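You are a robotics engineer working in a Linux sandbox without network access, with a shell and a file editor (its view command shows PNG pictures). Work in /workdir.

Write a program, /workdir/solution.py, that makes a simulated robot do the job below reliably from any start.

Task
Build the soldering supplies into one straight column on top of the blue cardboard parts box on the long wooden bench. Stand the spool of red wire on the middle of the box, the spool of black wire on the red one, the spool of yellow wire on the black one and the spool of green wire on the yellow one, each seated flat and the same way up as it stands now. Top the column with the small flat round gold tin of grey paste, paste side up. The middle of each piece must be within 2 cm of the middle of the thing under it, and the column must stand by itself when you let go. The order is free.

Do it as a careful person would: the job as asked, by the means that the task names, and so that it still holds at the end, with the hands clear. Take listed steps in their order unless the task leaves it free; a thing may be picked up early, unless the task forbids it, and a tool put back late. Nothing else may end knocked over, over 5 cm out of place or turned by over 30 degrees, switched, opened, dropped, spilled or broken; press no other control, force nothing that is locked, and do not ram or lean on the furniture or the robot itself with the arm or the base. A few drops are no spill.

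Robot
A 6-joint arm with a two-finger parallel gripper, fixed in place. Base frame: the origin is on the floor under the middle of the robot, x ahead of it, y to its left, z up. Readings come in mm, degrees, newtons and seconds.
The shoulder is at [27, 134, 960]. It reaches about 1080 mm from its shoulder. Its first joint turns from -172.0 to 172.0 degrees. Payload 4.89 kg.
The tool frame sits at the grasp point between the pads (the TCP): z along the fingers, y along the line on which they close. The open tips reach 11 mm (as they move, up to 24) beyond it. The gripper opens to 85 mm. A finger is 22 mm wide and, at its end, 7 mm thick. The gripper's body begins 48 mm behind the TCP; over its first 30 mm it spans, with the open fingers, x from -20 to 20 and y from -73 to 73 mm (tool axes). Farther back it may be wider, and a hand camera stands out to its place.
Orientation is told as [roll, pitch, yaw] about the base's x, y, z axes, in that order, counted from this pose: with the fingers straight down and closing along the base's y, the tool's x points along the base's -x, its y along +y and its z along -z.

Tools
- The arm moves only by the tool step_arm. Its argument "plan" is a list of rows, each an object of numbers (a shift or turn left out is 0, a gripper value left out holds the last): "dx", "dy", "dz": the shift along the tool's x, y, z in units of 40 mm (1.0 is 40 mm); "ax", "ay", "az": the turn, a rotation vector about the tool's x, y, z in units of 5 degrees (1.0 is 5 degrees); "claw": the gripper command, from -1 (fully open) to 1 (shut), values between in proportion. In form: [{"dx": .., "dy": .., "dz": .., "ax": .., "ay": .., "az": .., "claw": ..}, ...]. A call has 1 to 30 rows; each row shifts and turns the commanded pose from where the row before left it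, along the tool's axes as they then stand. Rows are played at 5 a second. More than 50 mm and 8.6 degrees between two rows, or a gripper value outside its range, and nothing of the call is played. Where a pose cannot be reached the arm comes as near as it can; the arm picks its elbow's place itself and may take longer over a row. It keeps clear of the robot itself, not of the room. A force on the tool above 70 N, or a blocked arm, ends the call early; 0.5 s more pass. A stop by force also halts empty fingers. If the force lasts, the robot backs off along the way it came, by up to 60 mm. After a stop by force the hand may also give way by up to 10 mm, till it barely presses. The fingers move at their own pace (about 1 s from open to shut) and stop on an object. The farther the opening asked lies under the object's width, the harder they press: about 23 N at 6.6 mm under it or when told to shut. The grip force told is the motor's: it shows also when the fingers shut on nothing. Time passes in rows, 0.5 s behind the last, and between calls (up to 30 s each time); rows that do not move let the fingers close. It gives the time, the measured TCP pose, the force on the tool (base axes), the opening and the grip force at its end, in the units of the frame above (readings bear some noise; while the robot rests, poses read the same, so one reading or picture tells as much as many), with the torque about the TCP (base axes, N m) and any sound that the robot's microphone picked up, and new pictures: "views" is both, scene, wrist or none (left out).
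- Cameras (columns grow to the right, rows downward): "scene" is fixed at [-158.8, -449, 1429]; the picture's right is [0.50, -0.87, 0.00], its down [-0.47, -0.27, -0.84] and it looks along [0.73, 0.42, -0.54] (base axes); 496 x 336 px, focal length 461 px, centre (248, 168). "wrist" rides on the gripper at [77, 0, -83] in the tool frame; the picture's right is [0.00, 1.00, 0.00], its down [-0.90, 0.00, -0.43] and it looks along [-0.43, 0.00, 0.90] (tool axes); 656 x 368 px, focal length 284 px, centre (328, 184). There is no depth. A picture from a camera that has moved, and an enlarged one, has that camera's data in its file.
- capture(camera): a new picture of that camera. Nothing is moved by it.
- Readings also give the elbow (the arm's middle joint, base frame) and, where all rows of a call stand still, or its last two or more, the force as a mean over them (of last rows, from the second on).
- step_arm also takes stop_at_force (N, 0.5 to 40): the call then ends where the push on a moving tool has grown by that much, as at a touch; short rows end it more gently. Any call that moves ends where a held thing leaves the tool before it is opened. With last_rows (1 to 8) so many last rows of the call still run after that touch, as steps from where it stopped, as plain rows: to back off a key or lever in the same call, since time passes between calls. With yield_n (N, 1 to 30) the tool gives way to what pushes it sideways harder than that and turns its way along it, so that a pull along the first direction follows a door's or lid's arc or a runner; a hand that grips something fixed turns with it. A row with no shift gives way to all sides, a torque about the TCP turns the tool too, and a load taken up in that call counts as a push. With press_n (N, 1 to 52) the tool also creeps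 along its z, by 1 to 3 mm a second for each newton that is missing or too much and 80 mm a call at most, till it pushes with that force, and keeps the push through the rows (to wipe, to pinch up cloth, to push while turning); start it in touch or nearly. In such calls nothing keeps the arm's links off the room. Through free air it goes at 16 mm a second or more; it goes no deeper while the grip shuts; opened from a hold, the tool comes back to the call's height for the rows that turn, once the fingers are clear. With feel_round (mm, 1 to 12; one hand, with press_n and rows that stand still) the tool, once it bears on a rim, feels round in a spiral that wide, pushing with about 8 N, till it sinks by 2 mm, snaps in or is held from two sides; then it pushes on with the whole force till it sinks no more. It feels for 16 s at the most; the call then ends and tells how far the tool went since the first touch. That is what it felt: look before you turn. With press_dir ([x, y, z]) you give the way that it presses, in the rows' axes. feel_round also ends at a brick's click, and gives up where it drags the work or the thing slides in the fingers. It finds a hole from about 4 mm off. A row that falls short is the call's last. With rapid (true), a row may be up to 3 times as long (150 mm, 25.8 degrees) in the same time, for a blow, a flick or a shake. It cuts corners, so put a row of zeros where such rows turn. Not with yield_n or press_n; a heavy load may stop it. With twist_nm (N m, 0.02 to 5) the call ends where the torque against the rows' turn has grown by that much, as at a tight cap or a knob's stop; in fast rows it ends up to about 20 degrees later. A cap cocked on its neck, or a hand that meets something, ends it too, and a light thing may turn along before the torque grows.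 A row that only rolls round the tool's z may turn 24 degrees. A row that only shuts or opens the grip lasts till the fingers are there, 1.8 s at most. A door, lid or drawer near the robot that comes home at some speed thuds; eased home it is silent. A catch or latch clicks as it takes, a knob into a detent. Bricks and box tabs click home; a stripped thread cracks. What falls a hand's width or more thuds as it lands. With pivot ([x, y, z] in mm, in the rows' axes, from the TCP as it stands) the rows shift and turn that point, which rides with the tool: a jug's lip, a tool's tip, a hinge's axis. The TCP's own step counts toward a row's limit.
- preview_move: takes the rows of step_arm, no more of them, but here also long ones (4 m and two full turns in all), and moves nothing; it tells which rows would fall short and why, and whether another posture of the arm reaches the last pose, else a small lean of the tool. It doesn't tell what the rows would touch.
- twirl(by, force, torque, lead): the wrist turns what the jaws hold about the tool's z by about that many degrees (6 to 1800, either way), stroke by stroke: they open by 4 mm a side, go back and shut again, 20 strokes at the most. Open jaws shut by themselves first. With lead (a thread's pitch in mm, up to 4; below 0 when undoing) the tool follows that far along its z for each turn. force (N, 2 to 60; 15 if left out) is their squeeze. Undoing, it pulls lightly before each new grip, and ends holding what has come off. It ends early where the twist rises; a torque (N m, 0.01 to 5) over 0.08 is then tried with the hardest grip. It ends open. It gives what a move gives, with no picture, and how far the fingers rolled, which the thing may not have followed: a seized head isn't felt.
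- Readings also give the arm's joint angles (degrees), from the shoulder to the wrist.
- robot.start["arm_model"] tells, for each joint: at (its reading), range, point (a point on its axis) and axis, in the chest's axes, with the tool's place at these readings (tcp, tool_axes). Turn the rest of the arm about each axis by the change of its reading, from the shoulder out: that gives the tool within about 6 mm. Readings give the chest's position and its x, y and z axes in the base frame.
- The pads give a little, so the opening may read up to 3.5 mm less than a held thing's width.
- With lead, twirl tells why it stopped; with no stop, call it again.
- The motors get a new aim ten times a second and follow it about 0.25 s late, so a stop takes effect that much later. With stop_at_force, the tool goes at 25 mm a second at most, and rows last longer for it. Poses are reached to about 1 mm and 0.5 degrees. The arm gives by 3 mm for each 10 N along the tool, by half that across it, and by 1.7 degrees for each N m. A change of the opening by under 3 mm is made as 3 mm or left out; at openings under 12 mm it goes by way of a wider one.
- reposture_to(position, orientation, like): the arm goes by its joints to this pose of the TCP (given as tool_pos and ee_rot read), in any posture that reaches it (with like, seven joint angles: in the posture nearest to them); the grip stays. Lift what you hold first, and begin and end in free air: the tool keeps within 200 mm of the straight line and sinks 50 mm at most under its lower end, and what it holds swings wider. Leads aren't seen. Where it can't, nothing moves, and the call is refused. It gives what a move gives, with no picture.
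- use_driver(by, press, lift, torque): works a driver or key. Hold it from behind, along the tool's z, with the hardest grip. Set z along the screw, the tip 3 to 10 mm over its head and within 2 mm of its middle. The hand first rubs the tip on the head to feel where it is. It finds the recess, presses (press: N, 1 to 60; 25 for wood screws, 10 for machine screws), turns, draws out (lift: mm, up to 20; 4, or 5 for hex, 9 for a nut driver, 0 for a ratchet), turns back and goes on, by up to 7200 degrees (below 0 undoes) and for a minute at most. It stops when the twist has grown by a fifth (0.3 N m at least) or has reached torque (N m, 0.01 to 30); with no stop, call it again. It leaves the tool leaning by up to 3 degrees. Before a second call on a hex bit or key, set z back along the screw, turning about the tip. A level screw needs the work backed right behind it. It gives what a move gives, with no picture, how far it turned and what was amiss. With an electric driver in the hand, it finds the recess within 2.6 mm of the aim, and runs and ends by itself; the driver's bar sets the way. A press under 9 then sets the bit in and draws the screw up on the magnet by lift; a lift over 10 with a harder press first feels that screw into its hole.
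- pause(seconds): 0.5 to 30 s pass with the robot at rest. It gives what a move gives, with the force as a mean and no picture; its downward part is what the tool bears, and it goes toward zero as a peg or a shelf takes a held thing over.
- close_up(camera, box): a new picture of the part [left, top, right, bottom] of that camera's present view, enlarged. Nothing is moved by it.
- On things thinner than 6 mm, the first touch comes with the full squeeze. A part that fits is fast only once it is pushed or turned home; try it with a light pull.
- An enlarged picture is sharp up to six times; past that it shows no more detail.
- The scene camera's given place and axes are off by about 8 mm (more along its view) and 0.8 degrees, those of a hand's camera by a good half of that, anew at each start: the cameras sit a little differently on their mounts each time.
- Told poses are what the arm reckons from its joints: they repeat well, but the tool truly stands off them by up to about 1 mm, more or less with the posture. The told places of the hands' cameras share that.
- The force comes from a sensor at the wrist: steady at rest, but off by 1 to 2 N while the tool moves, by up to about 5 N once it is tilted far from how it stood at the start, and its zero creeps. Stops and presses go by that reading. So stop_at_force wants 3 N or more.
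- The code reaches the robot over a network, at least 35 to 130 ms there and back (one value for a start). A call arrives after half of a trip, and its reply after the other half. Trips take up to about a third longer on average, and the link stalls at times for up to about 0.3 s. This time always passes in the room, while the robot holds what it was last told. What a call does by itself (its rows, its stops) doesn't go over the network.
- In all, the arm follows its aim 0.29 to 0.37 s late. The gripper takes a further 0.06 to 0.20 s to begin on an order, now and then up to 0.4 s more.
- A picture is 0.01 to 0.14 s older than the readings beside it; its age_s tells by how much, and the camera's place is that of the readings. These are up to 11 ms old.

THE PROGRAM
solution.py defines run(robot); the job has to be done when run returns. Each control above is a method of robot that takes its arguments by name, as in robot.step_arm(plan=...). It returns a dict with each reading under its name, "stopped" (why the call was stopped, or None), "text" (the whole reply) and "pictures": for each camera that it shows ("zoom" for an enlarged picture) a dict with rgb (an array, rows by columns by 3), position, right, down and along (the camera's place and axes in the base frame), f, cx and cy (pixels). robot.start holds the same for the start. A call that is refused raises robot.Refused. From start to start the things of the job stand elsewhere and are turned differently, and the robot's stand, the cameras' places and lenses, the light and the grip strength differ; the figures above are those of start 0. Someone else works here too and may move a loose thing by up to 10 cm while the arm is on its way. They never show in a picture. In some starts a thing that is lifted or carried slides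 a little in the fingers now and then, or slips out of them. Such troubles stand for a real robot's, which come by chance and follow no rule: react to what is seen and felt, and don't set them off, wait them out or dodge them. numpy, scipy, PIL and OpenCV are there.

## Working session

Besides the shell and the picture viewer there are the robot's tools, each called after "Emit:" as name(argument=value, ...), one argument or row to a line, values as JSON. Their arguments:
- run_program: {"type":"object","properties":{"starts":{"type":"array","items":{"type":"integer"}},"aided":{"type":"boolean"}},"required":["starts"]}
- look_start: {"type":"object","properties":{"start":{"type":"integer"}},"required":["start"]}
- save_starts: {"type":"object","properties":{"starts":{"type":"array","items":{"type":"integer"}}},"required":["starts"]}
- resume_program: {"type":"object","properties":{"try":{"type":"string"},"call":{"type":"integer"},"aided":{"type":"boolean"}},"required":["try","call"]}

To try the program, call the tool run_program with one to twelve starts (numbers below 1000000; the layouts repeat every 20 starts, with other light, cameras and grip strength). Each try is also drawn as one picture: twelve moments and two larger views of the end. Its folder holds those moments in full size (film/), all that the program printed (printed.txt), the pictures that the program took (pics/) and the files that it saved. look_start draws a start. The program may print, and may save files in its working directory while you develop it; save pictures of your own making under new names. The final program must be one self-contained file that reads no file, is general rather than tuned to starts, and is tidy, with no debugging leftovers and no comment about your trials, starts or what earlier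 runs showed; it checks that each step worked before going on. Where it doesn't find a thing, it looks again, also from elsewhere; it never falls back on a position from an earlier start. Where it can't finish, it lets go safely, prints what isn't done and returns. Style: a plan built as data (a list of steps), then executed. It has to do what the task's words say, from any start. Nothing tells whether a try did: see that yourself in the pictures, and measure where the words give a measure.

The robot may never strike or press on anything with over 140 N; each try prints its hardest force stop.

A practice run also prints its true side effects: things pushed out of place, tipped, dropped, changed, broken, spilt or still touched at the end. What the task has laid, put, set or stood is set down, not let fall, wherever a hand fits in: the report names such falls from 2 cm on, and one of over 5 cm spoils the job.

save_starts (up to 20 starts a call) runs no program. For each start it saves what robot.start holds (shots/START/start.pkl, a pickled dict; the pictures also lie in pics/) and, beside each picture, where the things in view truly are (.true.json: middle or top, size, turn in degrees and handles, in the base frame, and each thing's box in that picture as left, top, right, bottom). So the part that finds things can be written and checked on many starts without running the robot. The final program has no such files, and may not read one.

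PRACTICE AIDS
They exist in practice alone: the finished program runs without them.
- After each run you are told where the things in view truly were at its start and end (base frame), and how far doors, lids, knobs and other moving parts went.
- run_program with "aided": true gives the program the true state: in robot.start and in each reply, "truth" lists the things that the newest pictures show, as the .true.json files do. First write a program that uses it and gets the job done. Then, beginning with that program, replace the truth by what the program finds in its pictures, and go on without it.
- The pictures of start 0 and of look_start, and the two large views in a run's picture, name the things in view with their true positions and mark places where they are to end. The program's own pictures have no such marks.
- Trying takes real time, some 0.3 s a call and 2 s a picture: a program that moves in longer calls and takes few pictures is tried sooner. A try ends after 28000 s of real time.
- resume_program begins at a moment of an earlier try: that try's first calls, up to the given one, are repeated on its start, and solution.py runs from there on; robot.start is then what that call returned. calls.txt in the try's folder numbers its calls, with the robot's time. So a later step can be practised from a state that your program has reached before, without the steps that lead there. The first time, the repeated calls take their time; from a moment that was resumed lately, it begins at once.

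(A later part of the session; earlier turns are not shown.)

```bash
cd /workdir && sed -n 1,560p solution.py
```

```text
"""Builds a column of four wire spools and a tin of solder paste on the blue parts box.

Everything is found with the hand camera, whose mount is calibrated on the spools.
Lengths are in mm and headings in degrees, in the base frame, unless noted.
"""
from contextlib import suppress
from dataclasses import dataclass, field, replace

import cv2
import numpy as np
from scipy.optimize import least_squares, linear_sum_assignment
from scipy.spatial.transform import Rotation

# ---------------------------------------------------------------- the plan and the things


@dataclass(frozen=True)
class Step:
    piece: str
    onto: str


PLAN = [
    Step("red spool", onto="box"),
    Step("black spool", onto="red spool"),
    Step("yellow spool", onto="black spool"),
    Step("green spool", onto="yellow spool"),
    Step("tin", onto="green spool"),
]


@dataclass(frozen=True)
class Shape:
    """A round piece. Its face is the disc on top by which the camera knows it."""
    radius: float
    height: float
    face_radius: float
    face_height: float
    tip_gap: float  # from its foot up to the fingertips that hold it


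SPOOL = Shape(radius=30.0, height=40.0, face_radius=30.1, face_height=40.0, tip_gap=5.0)
TIN = Shape(radius=23.0, height=13.0, face_radius=20.1, face_height=12.0, tip_gap=2.0)
WIRE_RADIUS, FLANGE = 25.0, 3.0
BOX_HALF, BOX_HEIGHT = np.array([65.0, 75.0]), 60.0

# Each wire's tint as log(red / green) and log(blue / green), measured against white.
WIRES = {
    "red spool": (0.82, -0.10),
    "black spool": (0.10, -0.10),
    "yellow spool": (0.25, -1.03),
    "green spool": (-0.33, -0.45),
}
SHAPES = {**dict.fromkeys(WIRES, SPOOL), "tin": TIN}

ROUGH_BENCH = 780.0  # only starts the search; the height is then measured
AREA = (np.array([340.0, -900.0]), np.array([1000.0, 760.0]))
MAP_CELL = 5.0
FULL_OPENING = 85.0
CROSSING_GAP = 38.0  # under a piece brought over the column, in case it slides in the fingers
CENTRED = 10.0  # offset accepted between a piece and the thing under it
MAX_SETBACKS = 20


class Setback(Exception):
    """A step did not work; the job goes on after a fresh look."""


class GiveUp(Exception):
    """The job cannot be finished."""


# ---------------------------------------------------------------- geometry


def norm(vectors):
    return np.linalg.norm(vectors, axis=-1)


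def unit(degrees):
    angle = np.radians(degrees)
    return np.stack([np.cos(angle), np.sin(angle)], -1)


def heading(vector):
    return np.degrees(np.arctan2(vector[1], vector[0]))


def spokes(count):
    return unit(np.arange(count) * 360.0 / count)


def at_height(xy, z):
    xy = np.asarray(xy, float)
    return np.concatenate([xy, np.broadcast_to(z, xy.shape[:-1])[..., None]], -1)


def grid(low, high, cell):
    cells = np.broadcast_to(cell, len(low))
    return np.stack(np.meshgrid(*map(np.arange, low, high, cells), indexing="ij"), -1)


def box_distance(box, xy):
    """Distance from points to a box at (x, y, heading), seen from above; negative inside."""
    axes = unit(box[2] + np.array([0.0, 90.0]))
    beyond = np.abs((xy - box[:2]) @ axes.T) - BOX_HALF
    return norm(np.maximum(beyond, 0)) + np.minimum(beyond.max(-1), 0)


def tool_axes(roll, pitch, yaw):
    turn = Rotation.from_euler("xyz", [roll, pitch, yaw], degrees=True).as_matrix()
    return turn @ np.diag([-1.0, 1.0, -1.0])


@dataclass(frozen=True)
class Pose:
    """A tool pose with the jaws closing level; lean swings the fingers away from the camera."""
    x: float
    y: float
    z: float
    yaw: float = 0.0
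    lean: float = 0.0

    @property
    def xy(self):
        return np.array([self.x, self.y])

    @property
    def point(self):
        return np.array([self.x, self.y, self.z])

    @property
    def axes(self):
        return tool_axes(0.0, -self.lean, self.yaw)

    def at(self, xy=None, **changes):
        if xy is not None:
            changes.update(x=xy[0], y=xy[1])
        return replace(self, **changes)


def along(poses, stride, turn=7.0):
    """Even steps through the poses, the first one left out."""
    steps = []
    for start, end in zip(poses, poses[1:]):
        a, b = (np.array([p.x, p.y, p.z, p.yaw, p.lean]) for p in (start, end))
        count = int(np.ceil(max(norm((b - a)[:3]) / stride, norm((b - a)[3:]) / turn, 1e-6)))
        steps += [Pose(*(a + (b - a) * k / count)) for k in range(1, count + 1)]
    return steps


# Views of the whole bench; the turned and leaning ones also reveal the camera's mount.
SURVEY = [
    Pose(530, 330, 1230), Pose(520, 130, 1080, yaw=55), Pose(430, 130, 1080, lean=25),
    Pose(530, -80, 1230), Pose(430, -330, 1080, lean=25), Pose(520, -300, 1080, yaw=-55),
    Pose(530, -470, 1230),
]
WIDER_SURVEY = [
    Pose(420, -620, 1160, yaw=-30, lean=10), Pose(620, -330, 1180), Pose(420, -100, 1180),
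    Pose(620, 130, 1180), Pose(450, 520, 1160, yaw=20, lean=10),
]


# ---------------------------------------------------------------- pictures


class View:
    """A picture of the hand camera, with its geometry and the contrasts that mark things."""

    def __init__(self, picture, mount):
        self.picture = picture
        self.f = picture["f"]
        self.middle = np.array([picture["cx"], picture["cy"]]) - 0.5
        rgb = cv2.GaussianBlur(picture["rgb"].astype(np.float32), (0, 0), 0.7) + 12
        self.log = np.log(rgb)
        self.blue = self.log[..., 2] - self.log[..., 0]
        self.lid = self.blue + self.log[..., 2]
        grey = -np.abs(self.blue + 0.2)
        self.faces = {SPOOL: rgb[..., 2] / (1.5 * rgb[..., 2].mean()) + 0.6 * grey, TIN: grey}
        self.set_mount(mount)

    def set_mount(self, mount):
        """Corrects the told pose by a shift and a turn, both in the camera's axes."""
        told = np.stack([self.picture[axis] for axis in ("right", "down", "along")], 1)
        self.eye = self.picture["position"] + told @ mount[:3]
        self.axes = told @ Rotation.from_rotvec(mount[3:], degrees=True).as_matrix()

    def project(self, points):
        local = (points - self.eye) @ self.axes
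        return self.middle + self.f * local[..., :2] / np.maximum(local[..., 2:], 1e-3)

    def on_plane(self, pixels, z):
        rays = at_height((pixels - self.middle) / self.f, 1.0) @ self.axes.T
        return self.eye[:2] + rays[..., :2] * ((z - self.eye[2]) / rays[..., 2])[..., None]

    def pixel_size(self, points):
        return np.maximum((points - self.eye) @ self.axes[:, 2], 20.0) / self.f

    def sample(self, image, points):
        """The image at a two-dimensional array of points; NaN where it does not show them."""
        pixels = np.clip(self.project(points), -9, 9999).astype(np.float32)
        return cv2.remap(image, pixels[..., 0], pixels[..., 1], cv2.INTER_LINEAR,
                         borderMode=cv2.BORDER_CONSTANT, borderValue=(np.nan,) * 4)

    def colours(self, centre, inner, outer):
        """Log colours on the visible part of a level ring."""
        points = centre[:2] + np.linspace(inner, outer, 6)[:, None, None] * spokes(36)
        colours = self.sample(self.log, at_height(points, centre[2])).reshape(-1, 3)
        return colours[np.isfinite(colours).all(1)]

    def edges(self, image, points, normals, reach):
        """Where along each normal the image falls most steeply, and by how much."""
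        steps = np.linspace(-reach, reach, 41)
        half = 1.2 * self.pixel_size(points)[:, None, None] * normals[:, None]
        lines = points[:, None] + steps[:, None] * normals[:, None]
        fall = self.sample(image, lines - half) - self.sample(image, lines + half)
        seen = np.isfinite(fall).all(1)
        fall = np.nan_to_num(fall)
        best, peak = fall.argmax(1), fall.max(1)
        close = np.abs(steps - steps[best, None]) < 2 * norm(half)
        weight = np.maximum(fall - 0.7 * peak[:, None], 0) * close + 1e-9
        shift = weight @ steps / weight.sum(1)
        valid = seen & (best > 0) & (best < len(steps) - 1)
        return points + shift[:, None] * normals, np.where(valid, peak, 0.0)


@dataclass
class Face:
    """A piece's face in one picture. Its apparent size gives the centre's height."""
    view: View
    centre: np.ndarray
    rim: np.ndarray  # pixels
    quality: float  # the share of the rim that shows as an edge

    def place(self, z):
        """Its middle, if it is known to be at this height."""
        return self.view.on_plane(self.rim, z).mean(0)


def ring_peaks(view, shape, z, low, high):
    """Places on a level plane round which a face's rim seems to run, the best first."""
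    cell = 2.0 if shape is SPOOL else 1.0  # the tin's rim is thin
    pad = 2.0 * round(shape.face_radius / 2 + 4)
    points = grid(low - pad, high + pad, cell)
    plane = cv2.GaussianBlur(view.sample(view.faces[shape], at_height(points, z)), (0, 0), 0.9)
    slope = np.nan_to_num(np.stack(np.gradient(plane), -1))
    slope /= norm(slope)[..., None] + 0.0125 * cell
    offsets = grid([-pad] * 2, [pad + cell] * 2, cell)
    ring = np.exp(-0.5 * ((norm(offsets) - shape.face_radius) / (0.8 * cell)) ** 2)
    kernel = -offsets / (norm(offsets)[..., None] + 1e-6) * ring[..., None] / ring.sum()
    score = sum(cv2.filter2D(slope[..., k], -1, kernel[..., k], borderType=cv2.BORDER_CONSTANT)
                for k in (0, 1))
    peaks = (score > 0.3) & (score >= cv2.dilate(score, np.ones((9, 9), np.uint8)))
    peaks &= ((points >= low) & (points <= high)).all(-1)
    return points[peaks][np.argsort(-score[peaks])]


def fit_face(view, shape, xy, z):
    circle, outward = np.array([*xy, shape.face_radius]), spokes(72)
    pixel = view.pixel_size(at_height(xy, z))
    for reach in np.array([3.0, 1.0, 0.5]) + 2 * pixel:
        edge, fall = view.edges(view.faces[shape], at_height(circle[:2] + circle[2] * outward, z),
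                                at_height(outward, 0.0), reach)
        edge = edge[fall > 0.06, :2]
        if len(edge) < 20:
            return None
        circle = least_squares(lambda c: norm(edge - c[:2]) - c[2], circle, loss="cauchy",
                               f_scale=0.2 + 0.4 * pixel).x
    if not 0.75 < circle[2] / shape.face_radius < 1.3:
        return None
    on_rim = np.abs(norm(edge - circle[:2]) - circle[2]) < 0.5 + 0.6 * pixel
    centre = view.eye + (at_height(circle[:2], z) - view.eye) * shape.face_radius / circle[2]
    rim = view.project(at_height(circle[:2] + circle[2] * spokes(8), z))
    return Face(view, centre, rim, on_rim.sum() / len(outward))


def looks_like(view, shape, centre):
    """Whether a face there would be of one even tone: white on a spool, grey on the tin."""
    colours = view.colours(centre, 2, shape.face_radius - 6)
    if len(colours) < 120:
        return False
    red, _, blue = np.median(colours, 0)
    spread = np.subtract(*np.percentile(colours[:, 2], [85, 15]))
    return -0.45 < blue - red < 0.15 and spread < 0.6 and blue > (4.4 if shape is SPOOL else 3.5)


def find_faces(view, shape, z, low, high, least, depth):
    """The faces between two corners whose size puts them within depth of z, the best first."""
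    peaks = (xy for xy in ring_peaks(view, shape, z, low, high)
             if looks_like(view, shape, at_height(xy, z)))
    fits = (fit_face(view, shape, xy, z) for xy, _ in zip(peaks, range(12)))
    faces = []
    for face in sorted(filter(None, fits), key=lambda face: -face.quality):
        if (face.quality >= least and abs(face.centre[2] - z) < depth
                and all(norm(face.place(z) - other.place(z)) > shape.radius for other in faces)):
            faces.append(face)
    return faces


def face_near(view, shape, xy, foot, slack, least=0.6):
    """The face of a piece that stands at the height foot within slack of a place, or None."""
    z = foot + shape.face_height
    depth = (0.06 if shape is SPOOL else 0.14) * (view.eye[2] - z) + 2
    faces = find_faces(view, shape, z, xy - slack, xy + slack, least, depth)
    return faces[0] if faces else None


def wire_tint(view, top, turned=0.0):
    """The tint of the wire under a spool's top, and how many pixels high the wire shows."""
    toward = view.eye[:2] - top[:2]
    slope = max(view.eye[2] - top[2], 0.0) / max(norm(toward) - SPOOL.radius, 1.0)
    upper = top[2] - FLANGE - (SPOOL.radius - WIRE_RADIUS) * slope
    lower = top[2] - SPOOL.height + FLANGE
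    arc = top[:2] + WIRE_RADIUS * unit(heading(toward) + turned + np.linspace(-10, 10, 5))
    heights = lower + (upper - lower) * np.linspace(0.3, 0.7, 5)
    points = np.stack([at_height(arc, z) for z in heights])
    colours = view.sample(view.log, points)
    if upper <= lower or not np.isfinite(colours).all():
        return np.zeros(2), 0.0
    red, green, blue = np.median(colours, (0, 1))
    shown = 2.5 * norm(view.project(points[0, 2]) - view.project(points[-1, 2]))
    return np.array([red - green, blue - green]), shown


def white_tint(face):
    red, green, blue = np.median(face.view.colours(face.centre, 2, 20), 0)
    return np.array([red - green, blue - green])


def tint_error(tints, name):
    """How far tints are from a wire's, which looks paler where little of it shows."""
    neutral = np.array(WIRES["black spool"])
    shades = neutral + np.linspace(0.55, 1.15, 7)[:, None] * (WIRES[name] - neutral)
    return norm(tints[..., None, :] - shades).min(-1)


def nearest_wire(tint):
    return min(WIRES, key=lambda name: tint_error(tint, name))


def lid_outline(boxes, z, count):
    """Points round the tops of boxes at (x, y, heading), and their outward normals."""
    boxes = np.atleast_2d(boxes)
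    outward = unit(boxes[:, 2:] + np.arange(4) * 90.0)
    across = outward[..., ::-1] * [-1, 1]
    middles = boxes[:, None, :2] + outward * np.tile(BOX_HALF, 2)[:, None]
    spread = np.tile(BOX_HALF[::-1], 2)[:, None] * np.linspace(-0.88, 0.88, count)
    points = middles[:, :, None] + across[:, :, None] * spread[..., None]
    return (at_height(points.reshape(len(boxes), -1, 2), z),
            at_height(np.repeat(outward, count, 1), 0.0))


def fit_box(view, box, z):
    """Draws a box's pose onto its top's edges. Gives it with the share of them that agrees."""
    pixel = view.pixel_size(at_height(box[:2], z))
    for reach in np.array([6.0, 2.0, 1.0]) + 2 * pixel:
        (points,), (normals,) = lid_outline(box, z, 24)
        edge, fall = view.edges(view.lid, points, normals, reach)
        sharp, start = fall > 0.2, box

        def misfit(trial):
            (points,), (normals,) = lid_outline(trial, z, 24)
            return ((edge - points) * normals).sum(1)

        box = least_squares(lambda trial: np.r_[misfit(trial)[sharp], 0.05 * (trial - start)], box,
                            loss="cauchy", f_scale=0.4 + 0.4 * pixel).x
    sides = (sharp & (np.abs(misfit(box)) < 1.0 + 0.6 * pixel)).reshape(4, -1).mean(1)
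    pinned = min(sides[::2].max(), sides[1::2].max()) > 0.4
    blue = view.sample(view.blue, (points - 8 * normals)[None]) > 0.2
    return box, sides.mean() if pinned and blue.mean() > 0.2 else 0.0


def search_box(view, near, slack, z):
    """The pose of the box within slack of a place, and how well it fits."""
    boxes = grid([*(near - slack), 0], [*(near + slack), 180], 6)
    scores = []
    for row in boxes:
        points, normals = lid_outline(row.reshape(-1, 3), z, 8)
        inside, outside = (view.sample(view.lid, points + k * normals) for k in (-5, 5))
        blue = view.sample(view.blue, points - 5 * normals)
        evidence = np.clip(inside - outside, -0.3, 1.0) + np.clip(blue, 0, 0.4)
        scores.append(np.nan_to_num(evidence).mean(1))
    return fit_box(view, boxes.reshape(-1, 3)[np.argmax(scores)], z)


def find_box(view, z):
    """The box, sought round the largest blue patch, and how well it fits."""
    points = grid(*AREA, 4)
    blue = (view.sample(view.blue, at_height(points, z)) > 0.4).astype(np.uint8)
    blue = cv2.morphologyEx(blue, cv2.MORPH_OPEN, np.ones((3, 3), np.uint8))
    count, labels, stats, _ = cv2.connectedComponentsWithStats(blue)
    areas = 16 * stats[1:, cv2.CC_STAT_AREA]
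    if count < 2 or areas.max() < 2500:
        return None, 0.0
    return search_box(view, points[labels == 1 + areas.argmax()].mean(0), 66, z)


def group_faces(faces, z):
    """Gathers the faces of several pictures that show the same piece."""
    groups = []
    for face in faces:
        group = next((g for g in groups if norm(g[0].place(z) - face.place(z)) < 28), None)
        if group is None:
            groups.append([face])
        else:
            group.append(face)
    return groups


def calibrate(groups, bench):
    """The camera's mount and the bench's height that make all views of the spools agree."""
    groups = [[face for face in group if face.quality > 0.9] for group in groups]
    groups = [group for group in groups if len(group) > 1]
    prior = np.array([4.0, 4.0, 5.0, 0.4, 0.4, 0.4, 30.0])

    def misfit(values):
        z, errors = bench + values[6] + SPOOL.height, []
        for group, xy in zip(groups, values[7:].reshape(-1, 2)):
            for face in group:
                face.view.set_mount(values[:6])
                radii = norm(face.view.on_plane(face.rim, z) - xy)
                errors.append((radii - SPOOL.face_radius) / 0.6)
        return np.concatenate([*errors, values[:7] / prior])

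    start = np.concatenate([np.zeros(7), *(g[0].place(bench + SPOOL.height) for g in groups)])
    values = least_squares(misfit, start, loss="soft_l1").x
    values = least_squares(misfit, values, loss="cauchy", f_scale=2.0).x
    return values[:6], bench + values[6]


def bare_room(views, bench, things):
    """A map of the distance to where the bare wood ends: the bench's edge, trays and gear."""
    points = grid(*AREA, MAP_CELL)
    apart = np.min([norm(points - xy) - radius for xy, radius in things], 0)
    bare = apart < 15
    for view in views:
        red, green, blue = np.moveaxis(view.sample(view.log, at_height(points, bench)), -1, 0)
        hue, saturation = green - red - 0.36 * (blue - red), red - blue
        tones = cv2.GaussianBlur(np.stack([hue, saturation], -1), (0, 0), 1)
        around = tones[(apart > 15) & (apart < 50) & np.isfinite(tones).all(-1)]
        if len(around) > 300:
            bare |= (np.abs(tones - np.median(around, 0)) < [0.03, 0.22]).all(-1)
    bare = cv2.medianBlur(bare.astype(np.uint8), 5)
    return MAP_CELL * cv2.distanceTransform(bare, cv2.DIST_L2, 5)


# ---------------------------------------------------------------- the arm


def tip_reach(opening):
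    """How far the fingertips reach beyond the TCP; they swing forward as they close."""
    return np.sqrt(57.0 ** 2 - (opening / 2 - 6) ** 2) - 32.8


def grip_height(shape, lean):
    """The TCP's height over the foot of a piece that it holds."""
    down, aside = unit(lean)
    return shape.tip_gap + tip_reach(2 * shape.radius) * down + 10 * aside


class Arm:
    def __init__(self, robot):
        self.robot, self.reading = robot, robot.start
        model = robot.start["arm_model"]
        points, axes = np.array(model["point"]), np.array(model["axis"])
        self.shoulder = points[0] + robot.start["chest position"]
        self.span = sum(norm(np.cross(points[b] - points[a], axes[1])) for a, b in ((1, 3), (3, 4)))
        self.side = (points[5] - points[0]) @ axes[1]
        self.wrist_link = abs((points[6] - points[5]) @ axes[5])
        self.hand_length = (model["tcp"] - points[5]) @ axes[6]

    @property
    def pose(self):
        _, pitch, yaw = self.reading["ee_rot"]
        return Pose(*self.reading["tool_pos"], yaw=yaw, lean=-pitch)

    @property
    def opening(self):
        return self.reading["grip_width"]

    def bearing(self, xy):
        return heading(xy - self.shoulder[:2])

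    def wrist(self, pose):
        """Points on the wrist's joints, back to the forearm's end."""
        fingers = pose.axes[:, 2]
        centre = pose.point - self.hand_length * fingers
        distance = max(norm((centre - self.shoulder)[:2]), self.side)
        aside = np.degrees(np.arccos(self.side / distance))
        left = at_height(unit(self.bearing(centre[:2]) + aside), 0.0)
        back = np.cross(left, fingers)
        joint = centre + self.wrist_link * back / norm(back)
        return np.array([centre, joint, joint - self.side / 2 * left, joint - self.side * left])

    def reaches(self, pose):
        return norm(self.wrist(pose)[-1] - self.shoulder) < self.span - 8

    def spheres(self, pose, opening):
        """Centres and radii of spheres that cover the fingers, the hand, its camera and wrist."""
        pad, link, tip = opening / 2 + 3, opening / 2 + 12, tip_reach(opening)
        finger = [(-6, pad, tip - 5, 5), (6, pad, tip - 5, 5), (0, pad, tip - 20, 12),
                  (0, link, tip - 45, 15), (0, link, -65, 20)]
        body = [(0, 0, -68, 22), (0, 0, -110, 45), (-45, 0, -110, 28), (0, 0, -170, 48),
                (82, 0, -94, 30)]
        local = np.array([*finger, *((x, -y, z, r) for x, y, z, r in finger), *body])
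        centres = pose.point + local[:, :3] @ pose.axes.T
        return np.vstack([centres, self.wrist(pose)]), np.r_[local[:, 3], [58.0] * 4]

    def play(self, steps, settle=0, **options):
        """Moves through the steps. Gives the reason if it was stopped on the way."""
        point, axes, rows = self.pose.point, tool_axes(*self.reading["ee_rot"]), []
        for step in steps:
            shift = axes.T @ (step.point - point) / 40
            turn = Rotation.from_matrix(axes.T @ step.axes).as_rotvec(degrees=True) / 5
            values = map(float, [*shift, *turn])
            rows.append(dict(zip(("dx", "dy", "dz", "ax", "ay", "az"), values)))
            point, axes = step.point, step.axes
        rows += [{"dx": 0.0}] * settle
        for first in range(0, len(rows), 30):
            self.reading = self.robot.step_arm(plan=rows[first:first + 30], **options)
            if self.reading["stopped"]:
                return self.reading["stopped"]
        return None

    def move(self, *poses, stride=45.0, settle=1):
        stopped = self.play(along([self.pose, *poses], stride), settle)
        if stopped:
            raise Setback(f"a move was {stopped.split(';')[0]}")
        if norm(self.pose.point - poses[-1].point) > 10:
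            raise Setback("a move fell short")

    def lower(self, *stages):
        """Goes straight down through (height, stride) stages. Tells whether it touched anything."""
        steps, pose = [], self.pose
        for z, stride in stages:
            if z < pose.z:
                steps += along([pose, pose.at(z=z)], stride)
                pose = steps[-1]
        return self.play(steps, stop_at_force=4.0) is not None

    def grip(self, claw):
        self.reading = self.robot.step_arm(plan=[{"claw": claw}, {"dx": 0.0}])

    def close(self):
        self.grip(1.0)

    def open(self):
        if self.opening < FULL_OPENING - 3:
            self.grip(-1.0)


# ---------------------------------------------------------------- what is known of the bench


@dataclass
class World:
    bench: float = ROUGH_BENCH
    box: np.ndarray = None  # x, y, heading
    column: dict = field(default_factory=dict)  # name: middle, from the box upward
    loose: dict = field(default_factory=dict)  # name: middle of its foot (x, y, z)
```

```bash
cd /workdir && sed -n 560,1100p solution.py
```

```text
    loose: dict = field(default_factory=dict)  # name: middle of its foot (x, y, z)
    room: np.ndarray = None

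    @property
    def lid(self):
        return self.bench + BOX_HEIGHT

    @property
    def top(self):
        return self.lid + sum(SHAPES[name].height for name in self.column)

    @property
    def top_name(self):
        return [*["box"], *self.column][-1]

    @property
    def top_middle(self):
        return self.column.get(self.top_name, self.box[:2])

    def move_box(self, box):
        """Takes a new pose of the box; the column rides with it."""
        shift = box[:2] - self.box[:2]
        if norm(shift) > 4:
            self.column = {name: xy + shift for name, xy in self.column.items()}
        self.box = box

    def clearance(self, centres, radii, but):
        """The least gap between spheres and the box, the column and the loose pieces but one."""
        xy = centres[:, :2]
        solids = [(box_distance(self.box, xy), self.lid)]
        solids += [(norm(xy - middle) - SPOOL.radius, self.top) for middle in self.column.values()]
        solids += [(norm(xy - foot[:2]) - SHAPES[name].radius, foot[2] + SHAPES[name].height)
                   for name, foot in self.loose.items() if name != but]
        gaps = [np.hypot(aside.clip(0), (centres[:, 2] - top).clip(0)) for aside, top in solids]
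        return np.min(gaps - radii)

    def bare(self, xy):
        """How far the bare wood reaches round these places."""
        cells = np.rint((xy - AREA[0]) / MAP_CELL).astype(int)
        cells = cells.clip(0, np.array(self.room.shape) - 1)
        return self.room[cells[..., 0], cells[..., 1]]

    def crowding(self, xy, name):
        """How bad it is for a piece to pass low over these places, or to come down on them."""
        radius = SHAPES[name].radius
        to_box = box_distance(self.box, xy) - radius
        cost = (radius + 35 - self.bare(xy)).clip(0) / 20 + (20 - to_box).clip(0) ** 2 / 10
        for other, foot in self.loose.items():
            if other != name:
                gap = norm(xy - foot[:2]) - radius - SHAPES[other].radius
                cost = cost + (30 - gap).clip(0) / 5
        return cost


# ---------------------------------------------------------------- the job


class Job:
    def __init__(self, robot):
        self.robot, self.arm, self.world = robot, Arm(robot), World()
        self.mount = np.zeros(6)
        self.white = np.zeros(2)
        self.held = None  # the name of the piece in the fingers
        self.ahead = 0.0  # of its middle from the TCP, along the hand's heading
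        self.hang = 0.0  # of its foot below the TCP
        self.bad_grasps = []

    # ------------------------------------------------------------ looking

    def look(self):
        return View(self.robot.capture(camera="wrist")["pictures"]["wrist"], self.mount)

    def look_from(self, pose):
        self.travel(pose, settle=2)
        return self.look()

    def tour(self, poses):
        if abs(self.arm.pose.y - poses[-1].y) < abs(self.arm.pose.y - poses[0].y):
            poses = poses[::-1]
        return [self.look_from(pose) for pose in poses]

    def sightings(self, views, shape, foot):
        """The pieces of a shape that stand at a height, each as the faces that show it."""
        z = foot + shape.face_height
        share = 0.1 if shape is SPOOL else 0.14
        faces = [face for view in views
                 for face in find_faces(view, shape, z, *AREA, 0.75, share * (view.eye[2] - z))]
        return group_faces(faces, z)

    def get_bearings(self):
        """Calibrates the camera, measures the bench's height and finds everything on it."""
        views = self.tour(SURVEY)
        spools = self.sightings(views, SPOOL, self.world.bench)
        if sum(len(group) > 1 for group in spools) < 2:
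            views += self.tour(WIDER_SURVEY)
            spools = self.sightings(views, SPOOL, self.world.bench)
        if not spools:
            raise GiveUp("no spool was found")
        self.mount, self.world.bench = calibrate(spools, self.world.bench)
        self.white = np.median([white_tint(face) for group in spools for face in group], 0)
        for view in views:
            view.set_mount(self.mount)
        self.read_bench(views)
        if self.world.box is None or len(self.world.loose) < len(SHAPES):
            views += self.tour(WIDER_SURVEY)
            self.read_bench(views)
        if self.world.box is None:
            raise GiveUp("the box was not found")
        things = [(foot[:2], SHAPES[name].radius) for name, foot in self.world.loose.items()]
        self.world.room = bare_room(views, self.world.bench, [*things, (self.world.box[:2], 80)])

    def read_bench(self, views):
        """Takes the places of the box and of the loose pieces from these views."""
        world = self.world
        box, quality = max((find_box(view, world.lid) for view in views), key=lambda fit: fit[1])
        if quality > 0.55:
            if world.box is None:
                world.box = box
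            world.move_box(box)
        known, world.loose = world.loose, {}
        for foot in (world.bench, world.lid):
            self.name_spools(self.free_standing(views, SPOOL, foot), foot)
            tins = self.free_standing(views, TIN, foot)
            if tins and "tin" not in {**world.column, **world.loose}:
                world.loose["tin"] = self.foot_of(max(tins, key=len), TIN, foot)
        world.loose = {**known, **world.loose}

    def free_standing(self, views, shape, foot):
        """Sightings that can be a piece on the bench, or on the box beside the column."""
        world, groups = self.world, []
        for group in self.sightings(views, shape, foot):
            xy = self.foot_of(group, shape, foot)[:2]
            on_box = world.box is not None and box_distance(world.box, xy) < 0
            taken = [*world.column.values(), *(other[:2] for other in world.loose.values())]
            if on_box == (foot > world.bench) and all(norm(xy - other) > 40 for other in taken):
                groups.append(group)
        return groups

    @staticmethod
    def foot_of(group, shape, foot):
        places = [face.place(foot + shape.face_height) for face in group]
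        return at_height(np.median(places, 0), foot)

    def name_spools(self, groups, foot):
        """Tells the spools apart by their wires and notes them as loose."""
        names = [name for name in WIRES if name not in {**self.world.column, **self.world.loose}]
        if not names or not groups:
            return
        costs = np.ones((len(groups), len(names)))
        for row, group in zip(costs, groups):
            top = self.foot_of(group, SPOOL, foot) + [0, 0, SPOOL.height]
            tints, shown = map(np.array, zip(*(wire_tint(face.view, top) for face in group)))
            if shown.max() > 2.5:
                clear = tints[shown >= 0.5 * shown.max()] - self.white
                row[:] = [np.median(tint_error(clear, name)) for name in names]
        for row, column in zip(*linear_sum_assignment(costs)):
            if costs[row, column] < 0.35:
                self.world.loose[names[column]] = self.foot_of(groups[row], SPOOL, foot)

    def find_again(self, view, name):
        """Updates a loose piece's place from a close view. Tells whether it was seen."""
        world, shape = self.world, SHAPES[name]
        foot = world.loose[name]
        z = foot[2] + shape.face_height
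        depth = (0.07 if shape is SPOOL else 0.16) * (view.eye[2] - z)
        faces = find_faces(view, shape, z, foot[:2] - 130, foot[:2] + 130, 0.65, depth)
        others = [other[:2] for key, other in world.loose.items() if key != name]
        if foot[2] == world.bench:
            others += world.column.values()
        for xy in sorted((face.place(z) for face in faces), key=lambda xy: norm(xy - foot[:2])):
            if any(norm(xy - other) < 25 for other in others):
                continue
            if shape is SPOOL:
                tint, shown = wire_tint(view, at_height(xy, z))
                if shown > 7 and nearest_wire(tint - self.white) != name:
                    continue
            world.loose[name] = at_height(xy, foot[2])
            return True
        return False

    def search(self, name):
        """Looks for a piece round its last place, then all over the bench."""
        world, views = self.world, []
        if name in world.loose:
            height = max(world.top + 90, world.bench + 260)
            above = Pose(*world.loose[name][:2], height, self.arm.pose.yaw)
            if self.find_again(self.look_from(self.in_reach(above)), name):
                return
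            del world.loose[name]
        for poses in (SURVEY, WIDER_SURVEY):
            views += self.tour(poses)
            self.read_bench(views)
            if name in world.loose:
                return
        raise GiveUp(f"the {name} was not found standing anywhere")

    def track_box(self, view):
        """Follows the box in a view from over it. Tells whether it was seen."""
        world = self.world
        box, quality = fit_box(view, world.box, world.lid)
        if quality < 0.45:
            box, quality = search_box(view, world.box[:2], 114, world.lid)
        if quality >= 0.35:
            world.move_box(box)
        return quality >= 0.35

    def note_top(self, view, name):
        """Tells whether the view shows this piece on the column; if centred, it joins it."""
        world, shape = self.world, SHAPES[name]
        face = face_near(view, shape, world.top_middle, world.top, 32 if world.column else 80)
        if face is None:
            return False
        middle = face.place(world.top + shape.face_height)
        if norm(middle - world.top_middle) <= CENTRED:
            world.column[name] = middle
            world.loose.pop(name, None)
        else:
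            world.loose[name] = at_height(middle, world.top)
        return True

    def check_top(self, name):
        """Finds out what tops the column now, where the named piece may just have been added."""
        world, views = self.world, []
        bearing = self.arm.bearing(world.top_middle)
        for rise, yaw in ((90, self.arm.pose.yaw), (180, bearing - 30), (120, bearing + 30)):
            above = Pose(*world.top_middle, world.top + rise, yaw)
            views.append(self.look_from(self.in_reach(above)))
            self.track_box(views[-1])
            if self.note_top(views[-1], name):
                return
        while world.column:
            name, _ = world.column.popitem()
            if any(self.note_top(view, name) for view in views):
                return

    def inspect(self):
        """Checks from two sides that every spool shows its wire, in its place in the column."""
        world = self.world
        for side in (-35, 35):
            yaw = self.arm.bearing(world.box[:2]) + side
            view = self.look_from(Pose(*(world.box[:2] - 150 * unit(yaw)), world.top + 50, yaw, 10))
            top = world.lid
            for name, middle in world.column.items():
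                top += SHAPES[name].height
                for turned in (-30, 30) if name in WIRES else ():
                    tint, _ = wire_tint(view, at_height(middle, top), turned)
                    if nearest_wire(tint - self.white) != name:
                        raise GiveUp(f"the {name} does not show in its place in the column")

    # ------------------------------------------------------------ moving

    def travel(self, pose, settle=1):
        """Takes the empty hand to a pose, over everything that stands on the bench."""
        start = self.arm.pose
        height = self.world.top + 90
        if norm(pose.xy - start.xy) < 5 and abs(pose.yaw - start.yaw) < 5:
            route = [start.at(z=max(start.z, min(pose.z, start.z + 50))), pose]
        else:
            route = [self.in_reach(start.at(z=max(start.z, min(height, start.z + 60)))),
                     self.in_reach(start.at(z=max(start.z, height))),
                     self.in_reach(pose.at(z=max(pose.z, height))), pose]
        corners = [start]
        for corner in route:
            if norm(corner.point - corners[-1].point) > 3 or corner is pose:
                corners.append(corner)
        self.arm.move(*corners[1:], settle=settle)

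    def in_reach(self, pose):
        """The pose, drawn in toward the shoulder as far as it takes to reach it."""
        inward = -5 * unit(self.arm.bearing(pose.xy))
        for _ in range(80):
            if self.arm.reaches(pose):
                break
            pose = pose.at(pose.xy + inward)
        return pose

    def clearance(self, poses, opening, name):
        centres, radii = zip(*(self.arm.spheres(pose, opening) for pose in poses))
        return self.world.clearance(np.vstack(centres), np.concatenate(radii), name)

    def choose_grasp(self, name):
        """The most upright grasp in reach whose fingers come down clear of the neighbours."""
        foot, shape = self.world.loose[name], SHAPES[name]
        bearing = self.arm.bearing(foot[:2])
        best, least = None, np.inf
        for lean in (0, 6, 12, 18, 24, 30, 36):
            for yaw in bearing + np.arange(-100, 101, 10):
                pose = Pose(*foot[:2], foot[2] + grip_height(shape, lean), yaw, lean)
                way_in = [pose.at(z=pose.z + rise) for rise in (0, 30, 60, 90)]
                if not self.arm.reaches(way_in[-1]):
                    continue
                gap = self.clearance(way_in, FULL_OPENING, name)
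                tips = foot[:2] + 48 * unit(yaw + np.array([90, -90]))
                tried = sum(norm(bad.xy - pose.xy) < 15 and abs(bad.yaw - yaw) < 25
                            for bad in self.bad_grasps)
                cost = (lean + 0.1 * abs(yaw) + 1.5 * max(25 - gap, 0) + 40 * tried
                        + 0.5 * np.maximum(20 - self.world.bare(tips), 0).sum())
                if gap > 1 and cost < least:
                    best, least = pose, cost
            if least < lean + 6:
                break
        if best is None:
            raise GiveUp(f"the {name} is out of reach or hemmed in")
        return best

    def ground_routes(self, name, start):
        """Ways over bare bench to a place beside the box, as (cost, via, end), the best first."""
        world, radius = self.world, SHAPES[name].radius
        rays = world.box[:2] + np.arange(80.0, 180.0, 2.0)[:, None, None] * spokes(36)
        ends = rays[(box_distance(world.box, rays) > radius + 22).argmax(0), np.arange(36)]
        low, high = np.sort([start, world.box[:2]], 0)
        vias = np.vstack([start, grid(low - 160, high + 160, 30).reshape(-1, 2)])

        def leg(a, b):
            points = a[..., None, :] + (b - a)[..., None, :] * np.linspace(0.02, 0.98, 25)[:, None]
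            return norm(b - a) * (1 + world.crowding(points, name).mean(-1))

        costs = leg(start, vias)[:, None] + leg(vias[:, None], ends[None])
        costs[1:] += 15
        totals = costs.min(0) + 3 * norm(ends - world.top_middle) + 150 * world.crowding(ends, name)
        return [(totals[k], vias[costs[:, k].argmin()], ends[k]) for k in np.argsort(totals)]

    def choose_route(self, name):
        """Poses that carry the held piece low over the bench to a place beside the box."""
        world, shape, start = self.world, SHAPES[name], self.arm.pose
        lifted = start.at(z=start.z + shape.height + 8)
        yaws = [start.yaw, *(self.arm.bearing(world.box[:2]) + np.arange(-90, 91, 15))]
        best, least = None, np.inf
        for cost, via, end in self.ground_routes(name, start.xy):
            for yaw in sorted(yaws, key=lambda yaw: abs(yaw - start.yaw)):
                total = cost + abs(yaw - start.yaw)
                if total >= least:
                    break
                share = norm(via - start.xy) / (norm(via - start.xy) + norm(end - via) + 1e-6)
                beside = lifted.at(end, yaw=yaw)
                route = [lifted, lifted.at(via, yaw=start.yaw + share * (yaw - start.yaw)), beside]
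                route = route if share > 0 else [lifted, beside]
                raised = beside.at(z=self.crossing_height)
                poses = along([*route, raised, raised.at(world.top_middle)], 30, 15)
                if all(map(self.arm.reaches, poses)):
                    total += 40 * max(14 - self.clearance(poses, 2 * shape.radius, name), 0)
                    if total < least:
                        best, least = route, total
        if best is None:
            raise GiveUp(f"there is no way to carry the {name} to the box")
        return best

    # ------------------------------------------------------------ handling

    @property
    def holding(self):
        return self.held is not None and abs(self.arm.opening - 2 * SHAPES[self.held].radius) <= 5

    @property
    def crossing_height(self):
        return self.world.top + CROSSING_GAP + self.hang

    def over_column(self):
        """The pose that holds the piece just over the column, centred on it and on the box."""
        pose, world = self.arm.pose, self.world
        middle = (world.top_middle + world.box[:2]) / 2
        return pose.at(middle - self.ahead * unit(pose.yaw), z=self.crossing_height)

    def hover(self, name):
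        """Comes over a piece, following it if it has been moved. Gives the grasp for it."""
        if name not in self.world.loose:
            self.search(name)
        for _ in range(5):
            grasp = self.choose_grasp(name)
            if not self.find_again(self.look_from(grasp.at(z=grasp.z + 90)), name):
                self.search(name)
            elif norm(self.world.loose[name][:2] - grasp.xy) < 6:
                return grasp.at(self.world.loose[name])
        raise Setback(f"the {name} was not where it had been seen")

    def pick(self, name):
        arm, shape = self.arm, SHAPES[name]
        grasp = self.hover(name)
        foot = self.world.loose[name]
        arm.move(grasp.at(z=max(grasp.z + shape.height + 30, self.world.lid + 35)), settle=0)
        if arm.lower((grasp.z, 5.0)):
            self.bad_grasps.append(grasp)
            raise Setback(f"the fingers met something on their way down round the {name}")
        face = face_near(self.look(), shape, foot[:2], foot[2], 10, least=0.4)
        if face is None or norm(face.place(foot[2] + shape.face_height) - arm.pose.xy) > 8:
            raise Setback(f"the {name} is not between the fingers")
        arm.close()
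        if abs(arm.opening - 2 * shape.radius) > 4:
            raise Setback(f"the fingers did not close on the {name}")
        self.held, self.ahead, self.hang = name, 0.0, arm.pose.z - foot[2]

    def check_hold(self):
        if not self.holding:
            raise Setback(f"the {self.held} slipped out of the fingers")

    def measure_hold(self, view):
        """Measures how the held piece hangs now, as it may have slid in the fingers."""
        shape, pose = SHAPES[self.held], self.arm.pose
        z = pose.z - self.hang + shape.face_height
        low, high = pose.xy - 14, pose.xy + 14
        faces = [face for slide in np.arange(0, shape.height - shape.tip_gap, 5)
                 for face in find_faces(view, shape, z - slide, low, high, 0.5, 10)]
        if faces:
            centre = max(faces, key=lambda face: face.quality).centre
            self.ahead = (centre[:2] - pose.xy) @ unit(pose.yaw)
            self.hang = max(self.hang, pose.z - centre[2] + shape.face_height)

    def carry(self, name):
        """Brings the held piece over the column. It stays low for as long as it can."""
        arm, world = self.arm, self.world
        if world.loose[name][2] == world.bench:
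            arm.move(*self.choose_route(name), stride=35)
            self.check_hold()
            self.measure_hold(self.look())
        raised = arm.pose.at(z=max(self.crossing_height, arm.pose.z))
        arm.move(raised, self.over_column().at(z=raised.z), stride=48)
        self.check_hold()

    def centre(self):
        """Lines the held piece up with the column, following the box if it has been moved."""
        for _ in range(4):
            view = self.look()
            seen = self.track_box(view)
            self.measure_hold(view)
            pose = self.over_column()
            close = norm(pose.xy - self.arm.pose.xy) < 6
            self.arm.move(pose if seen else pose.at(z=pose.z + 100))
            self.check_hold()
            if seen and close:
                return
        raise Setback("the box is not where it was")

    def set_down(self, name):
        """Lowers the held piece onto the column by feel and lets go."""
        arm, world = self.arm, self.world
        seat = world.top + self.hang
        touched = arm.lower((seat + 7, 4.5), (seat - 16, 1.1))
        self.check_hold()
        if arm.pose.z > seat + 10:
            self.measure_hold(self.look())
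        if not touched or arm.pose.z - self.hang > world.top + 10:
            raise Setback(f"the {name} did not come to rest on the {world.top_name}")
        arm.open()
        self.held = None
        del world.loose[name]

    def park(self):
        """Lowers the held piece onto the nearest free spot of the bench."""
        arm, world = self.arm, self.world
        down = arm.pose.at(z=world.bench + self.hang)
        spots = down.xy + grid([-240, -240], [241, 241], 20).reshape(-1, 2)
        costs = 100 * world.crowding(spots, self.held) + norm(spots - down.xy)
        for spot in map(down.at, spots[np.argsort(costs)]):
            if arm.reaches(spot) and self.clearance([spot], FULL_OPENING, self.held) > 10:
                raised = arm.pose.at(z=max(arm.pose.z, self.crossing_height))
                route = [arm.pose, raised, raised.at(spot.xy), spot.at(z=spot.z + 70)]
                if norm(spot.xy - down.xy) > 1:
                    arm.play(along(route, 35))
                break
        if self.holding:
            arm.lower((down.z + 12, 5.0), (down.z - 12, 1.5))

    def free_hand(self):
        """Sets down whatever is still held, opens and draws the hand up."""
        arm = self.arm
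        if self.holding:
            self.park()
        if self.held:
            self.world.loose[self.held] = at_height(arm.pose.xy, self.world.bench)
        arm.open()
        self.held = None
        arm.play(along([arm.pose, self.in_reach(arm.pose.at(z=arm.pose.z + 70))], 25))

    # ------------------------------------------------------------ the steps

    def open_steps(self):
        return [step for step in PLAN if step.piece not in self.world.column]

    def stack(self, step):
        if self.world.top_name != step.onto:
            raise GiveUp(f"the {step.onto} does not top the column")
        self.pick(step.piece)
        self.carry(step.piece)
        self.centre()
        self.set_down(step.piece)
        self.check_top(step.piece)
        if step.piece not in self.world.column:
            raise Setback(f"the {step.piece} is not seated on the middle of the {step.onto}")

    def recover(self):
        """Frees the hand and finds out where the piece that it had has ended up."""
        world, name = self.world, self.held
        at_box = box_distance(world.box, self.arm.pose.xy) < 70
        self.free_hand()
        if name and at_box:
            self.check_top(name)
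        if name in world.loose and world.loose[name][2] == world.bench:
            self.search(name)

    def build(self):
        self.arm.open()
        self.get_bearings()
        setbacks = 0
        while self.open_steps():
            step = self.open_steps()[0]
            try:
                self.stack(step)
            except Setback as setback:
                print(f"Setback: {setback}.")
                setbacks += 1
                if setbacks > MAX_SETBACKS:
                    raise GiveUp("there were too many setbacks") from setback
                self.recover()
            if step.piece in self.world.column:
                print(f"The {step.piece} stands on the {step.onto}.")
        self.inspect()


def run(robot):
    job = Job(robot)
    try:
        job.build()
        print("The column is built and checked.")
    except (GiveUp, Setback, robot.Refused) as reason:
        print(f"Stopped: {reason}.")
        for step in job.open_steps():
            print(f"Not done: the {step.piece} onto the {step.onto}.")
        with suppress(robot.Refused):
            job.free_hand()
```

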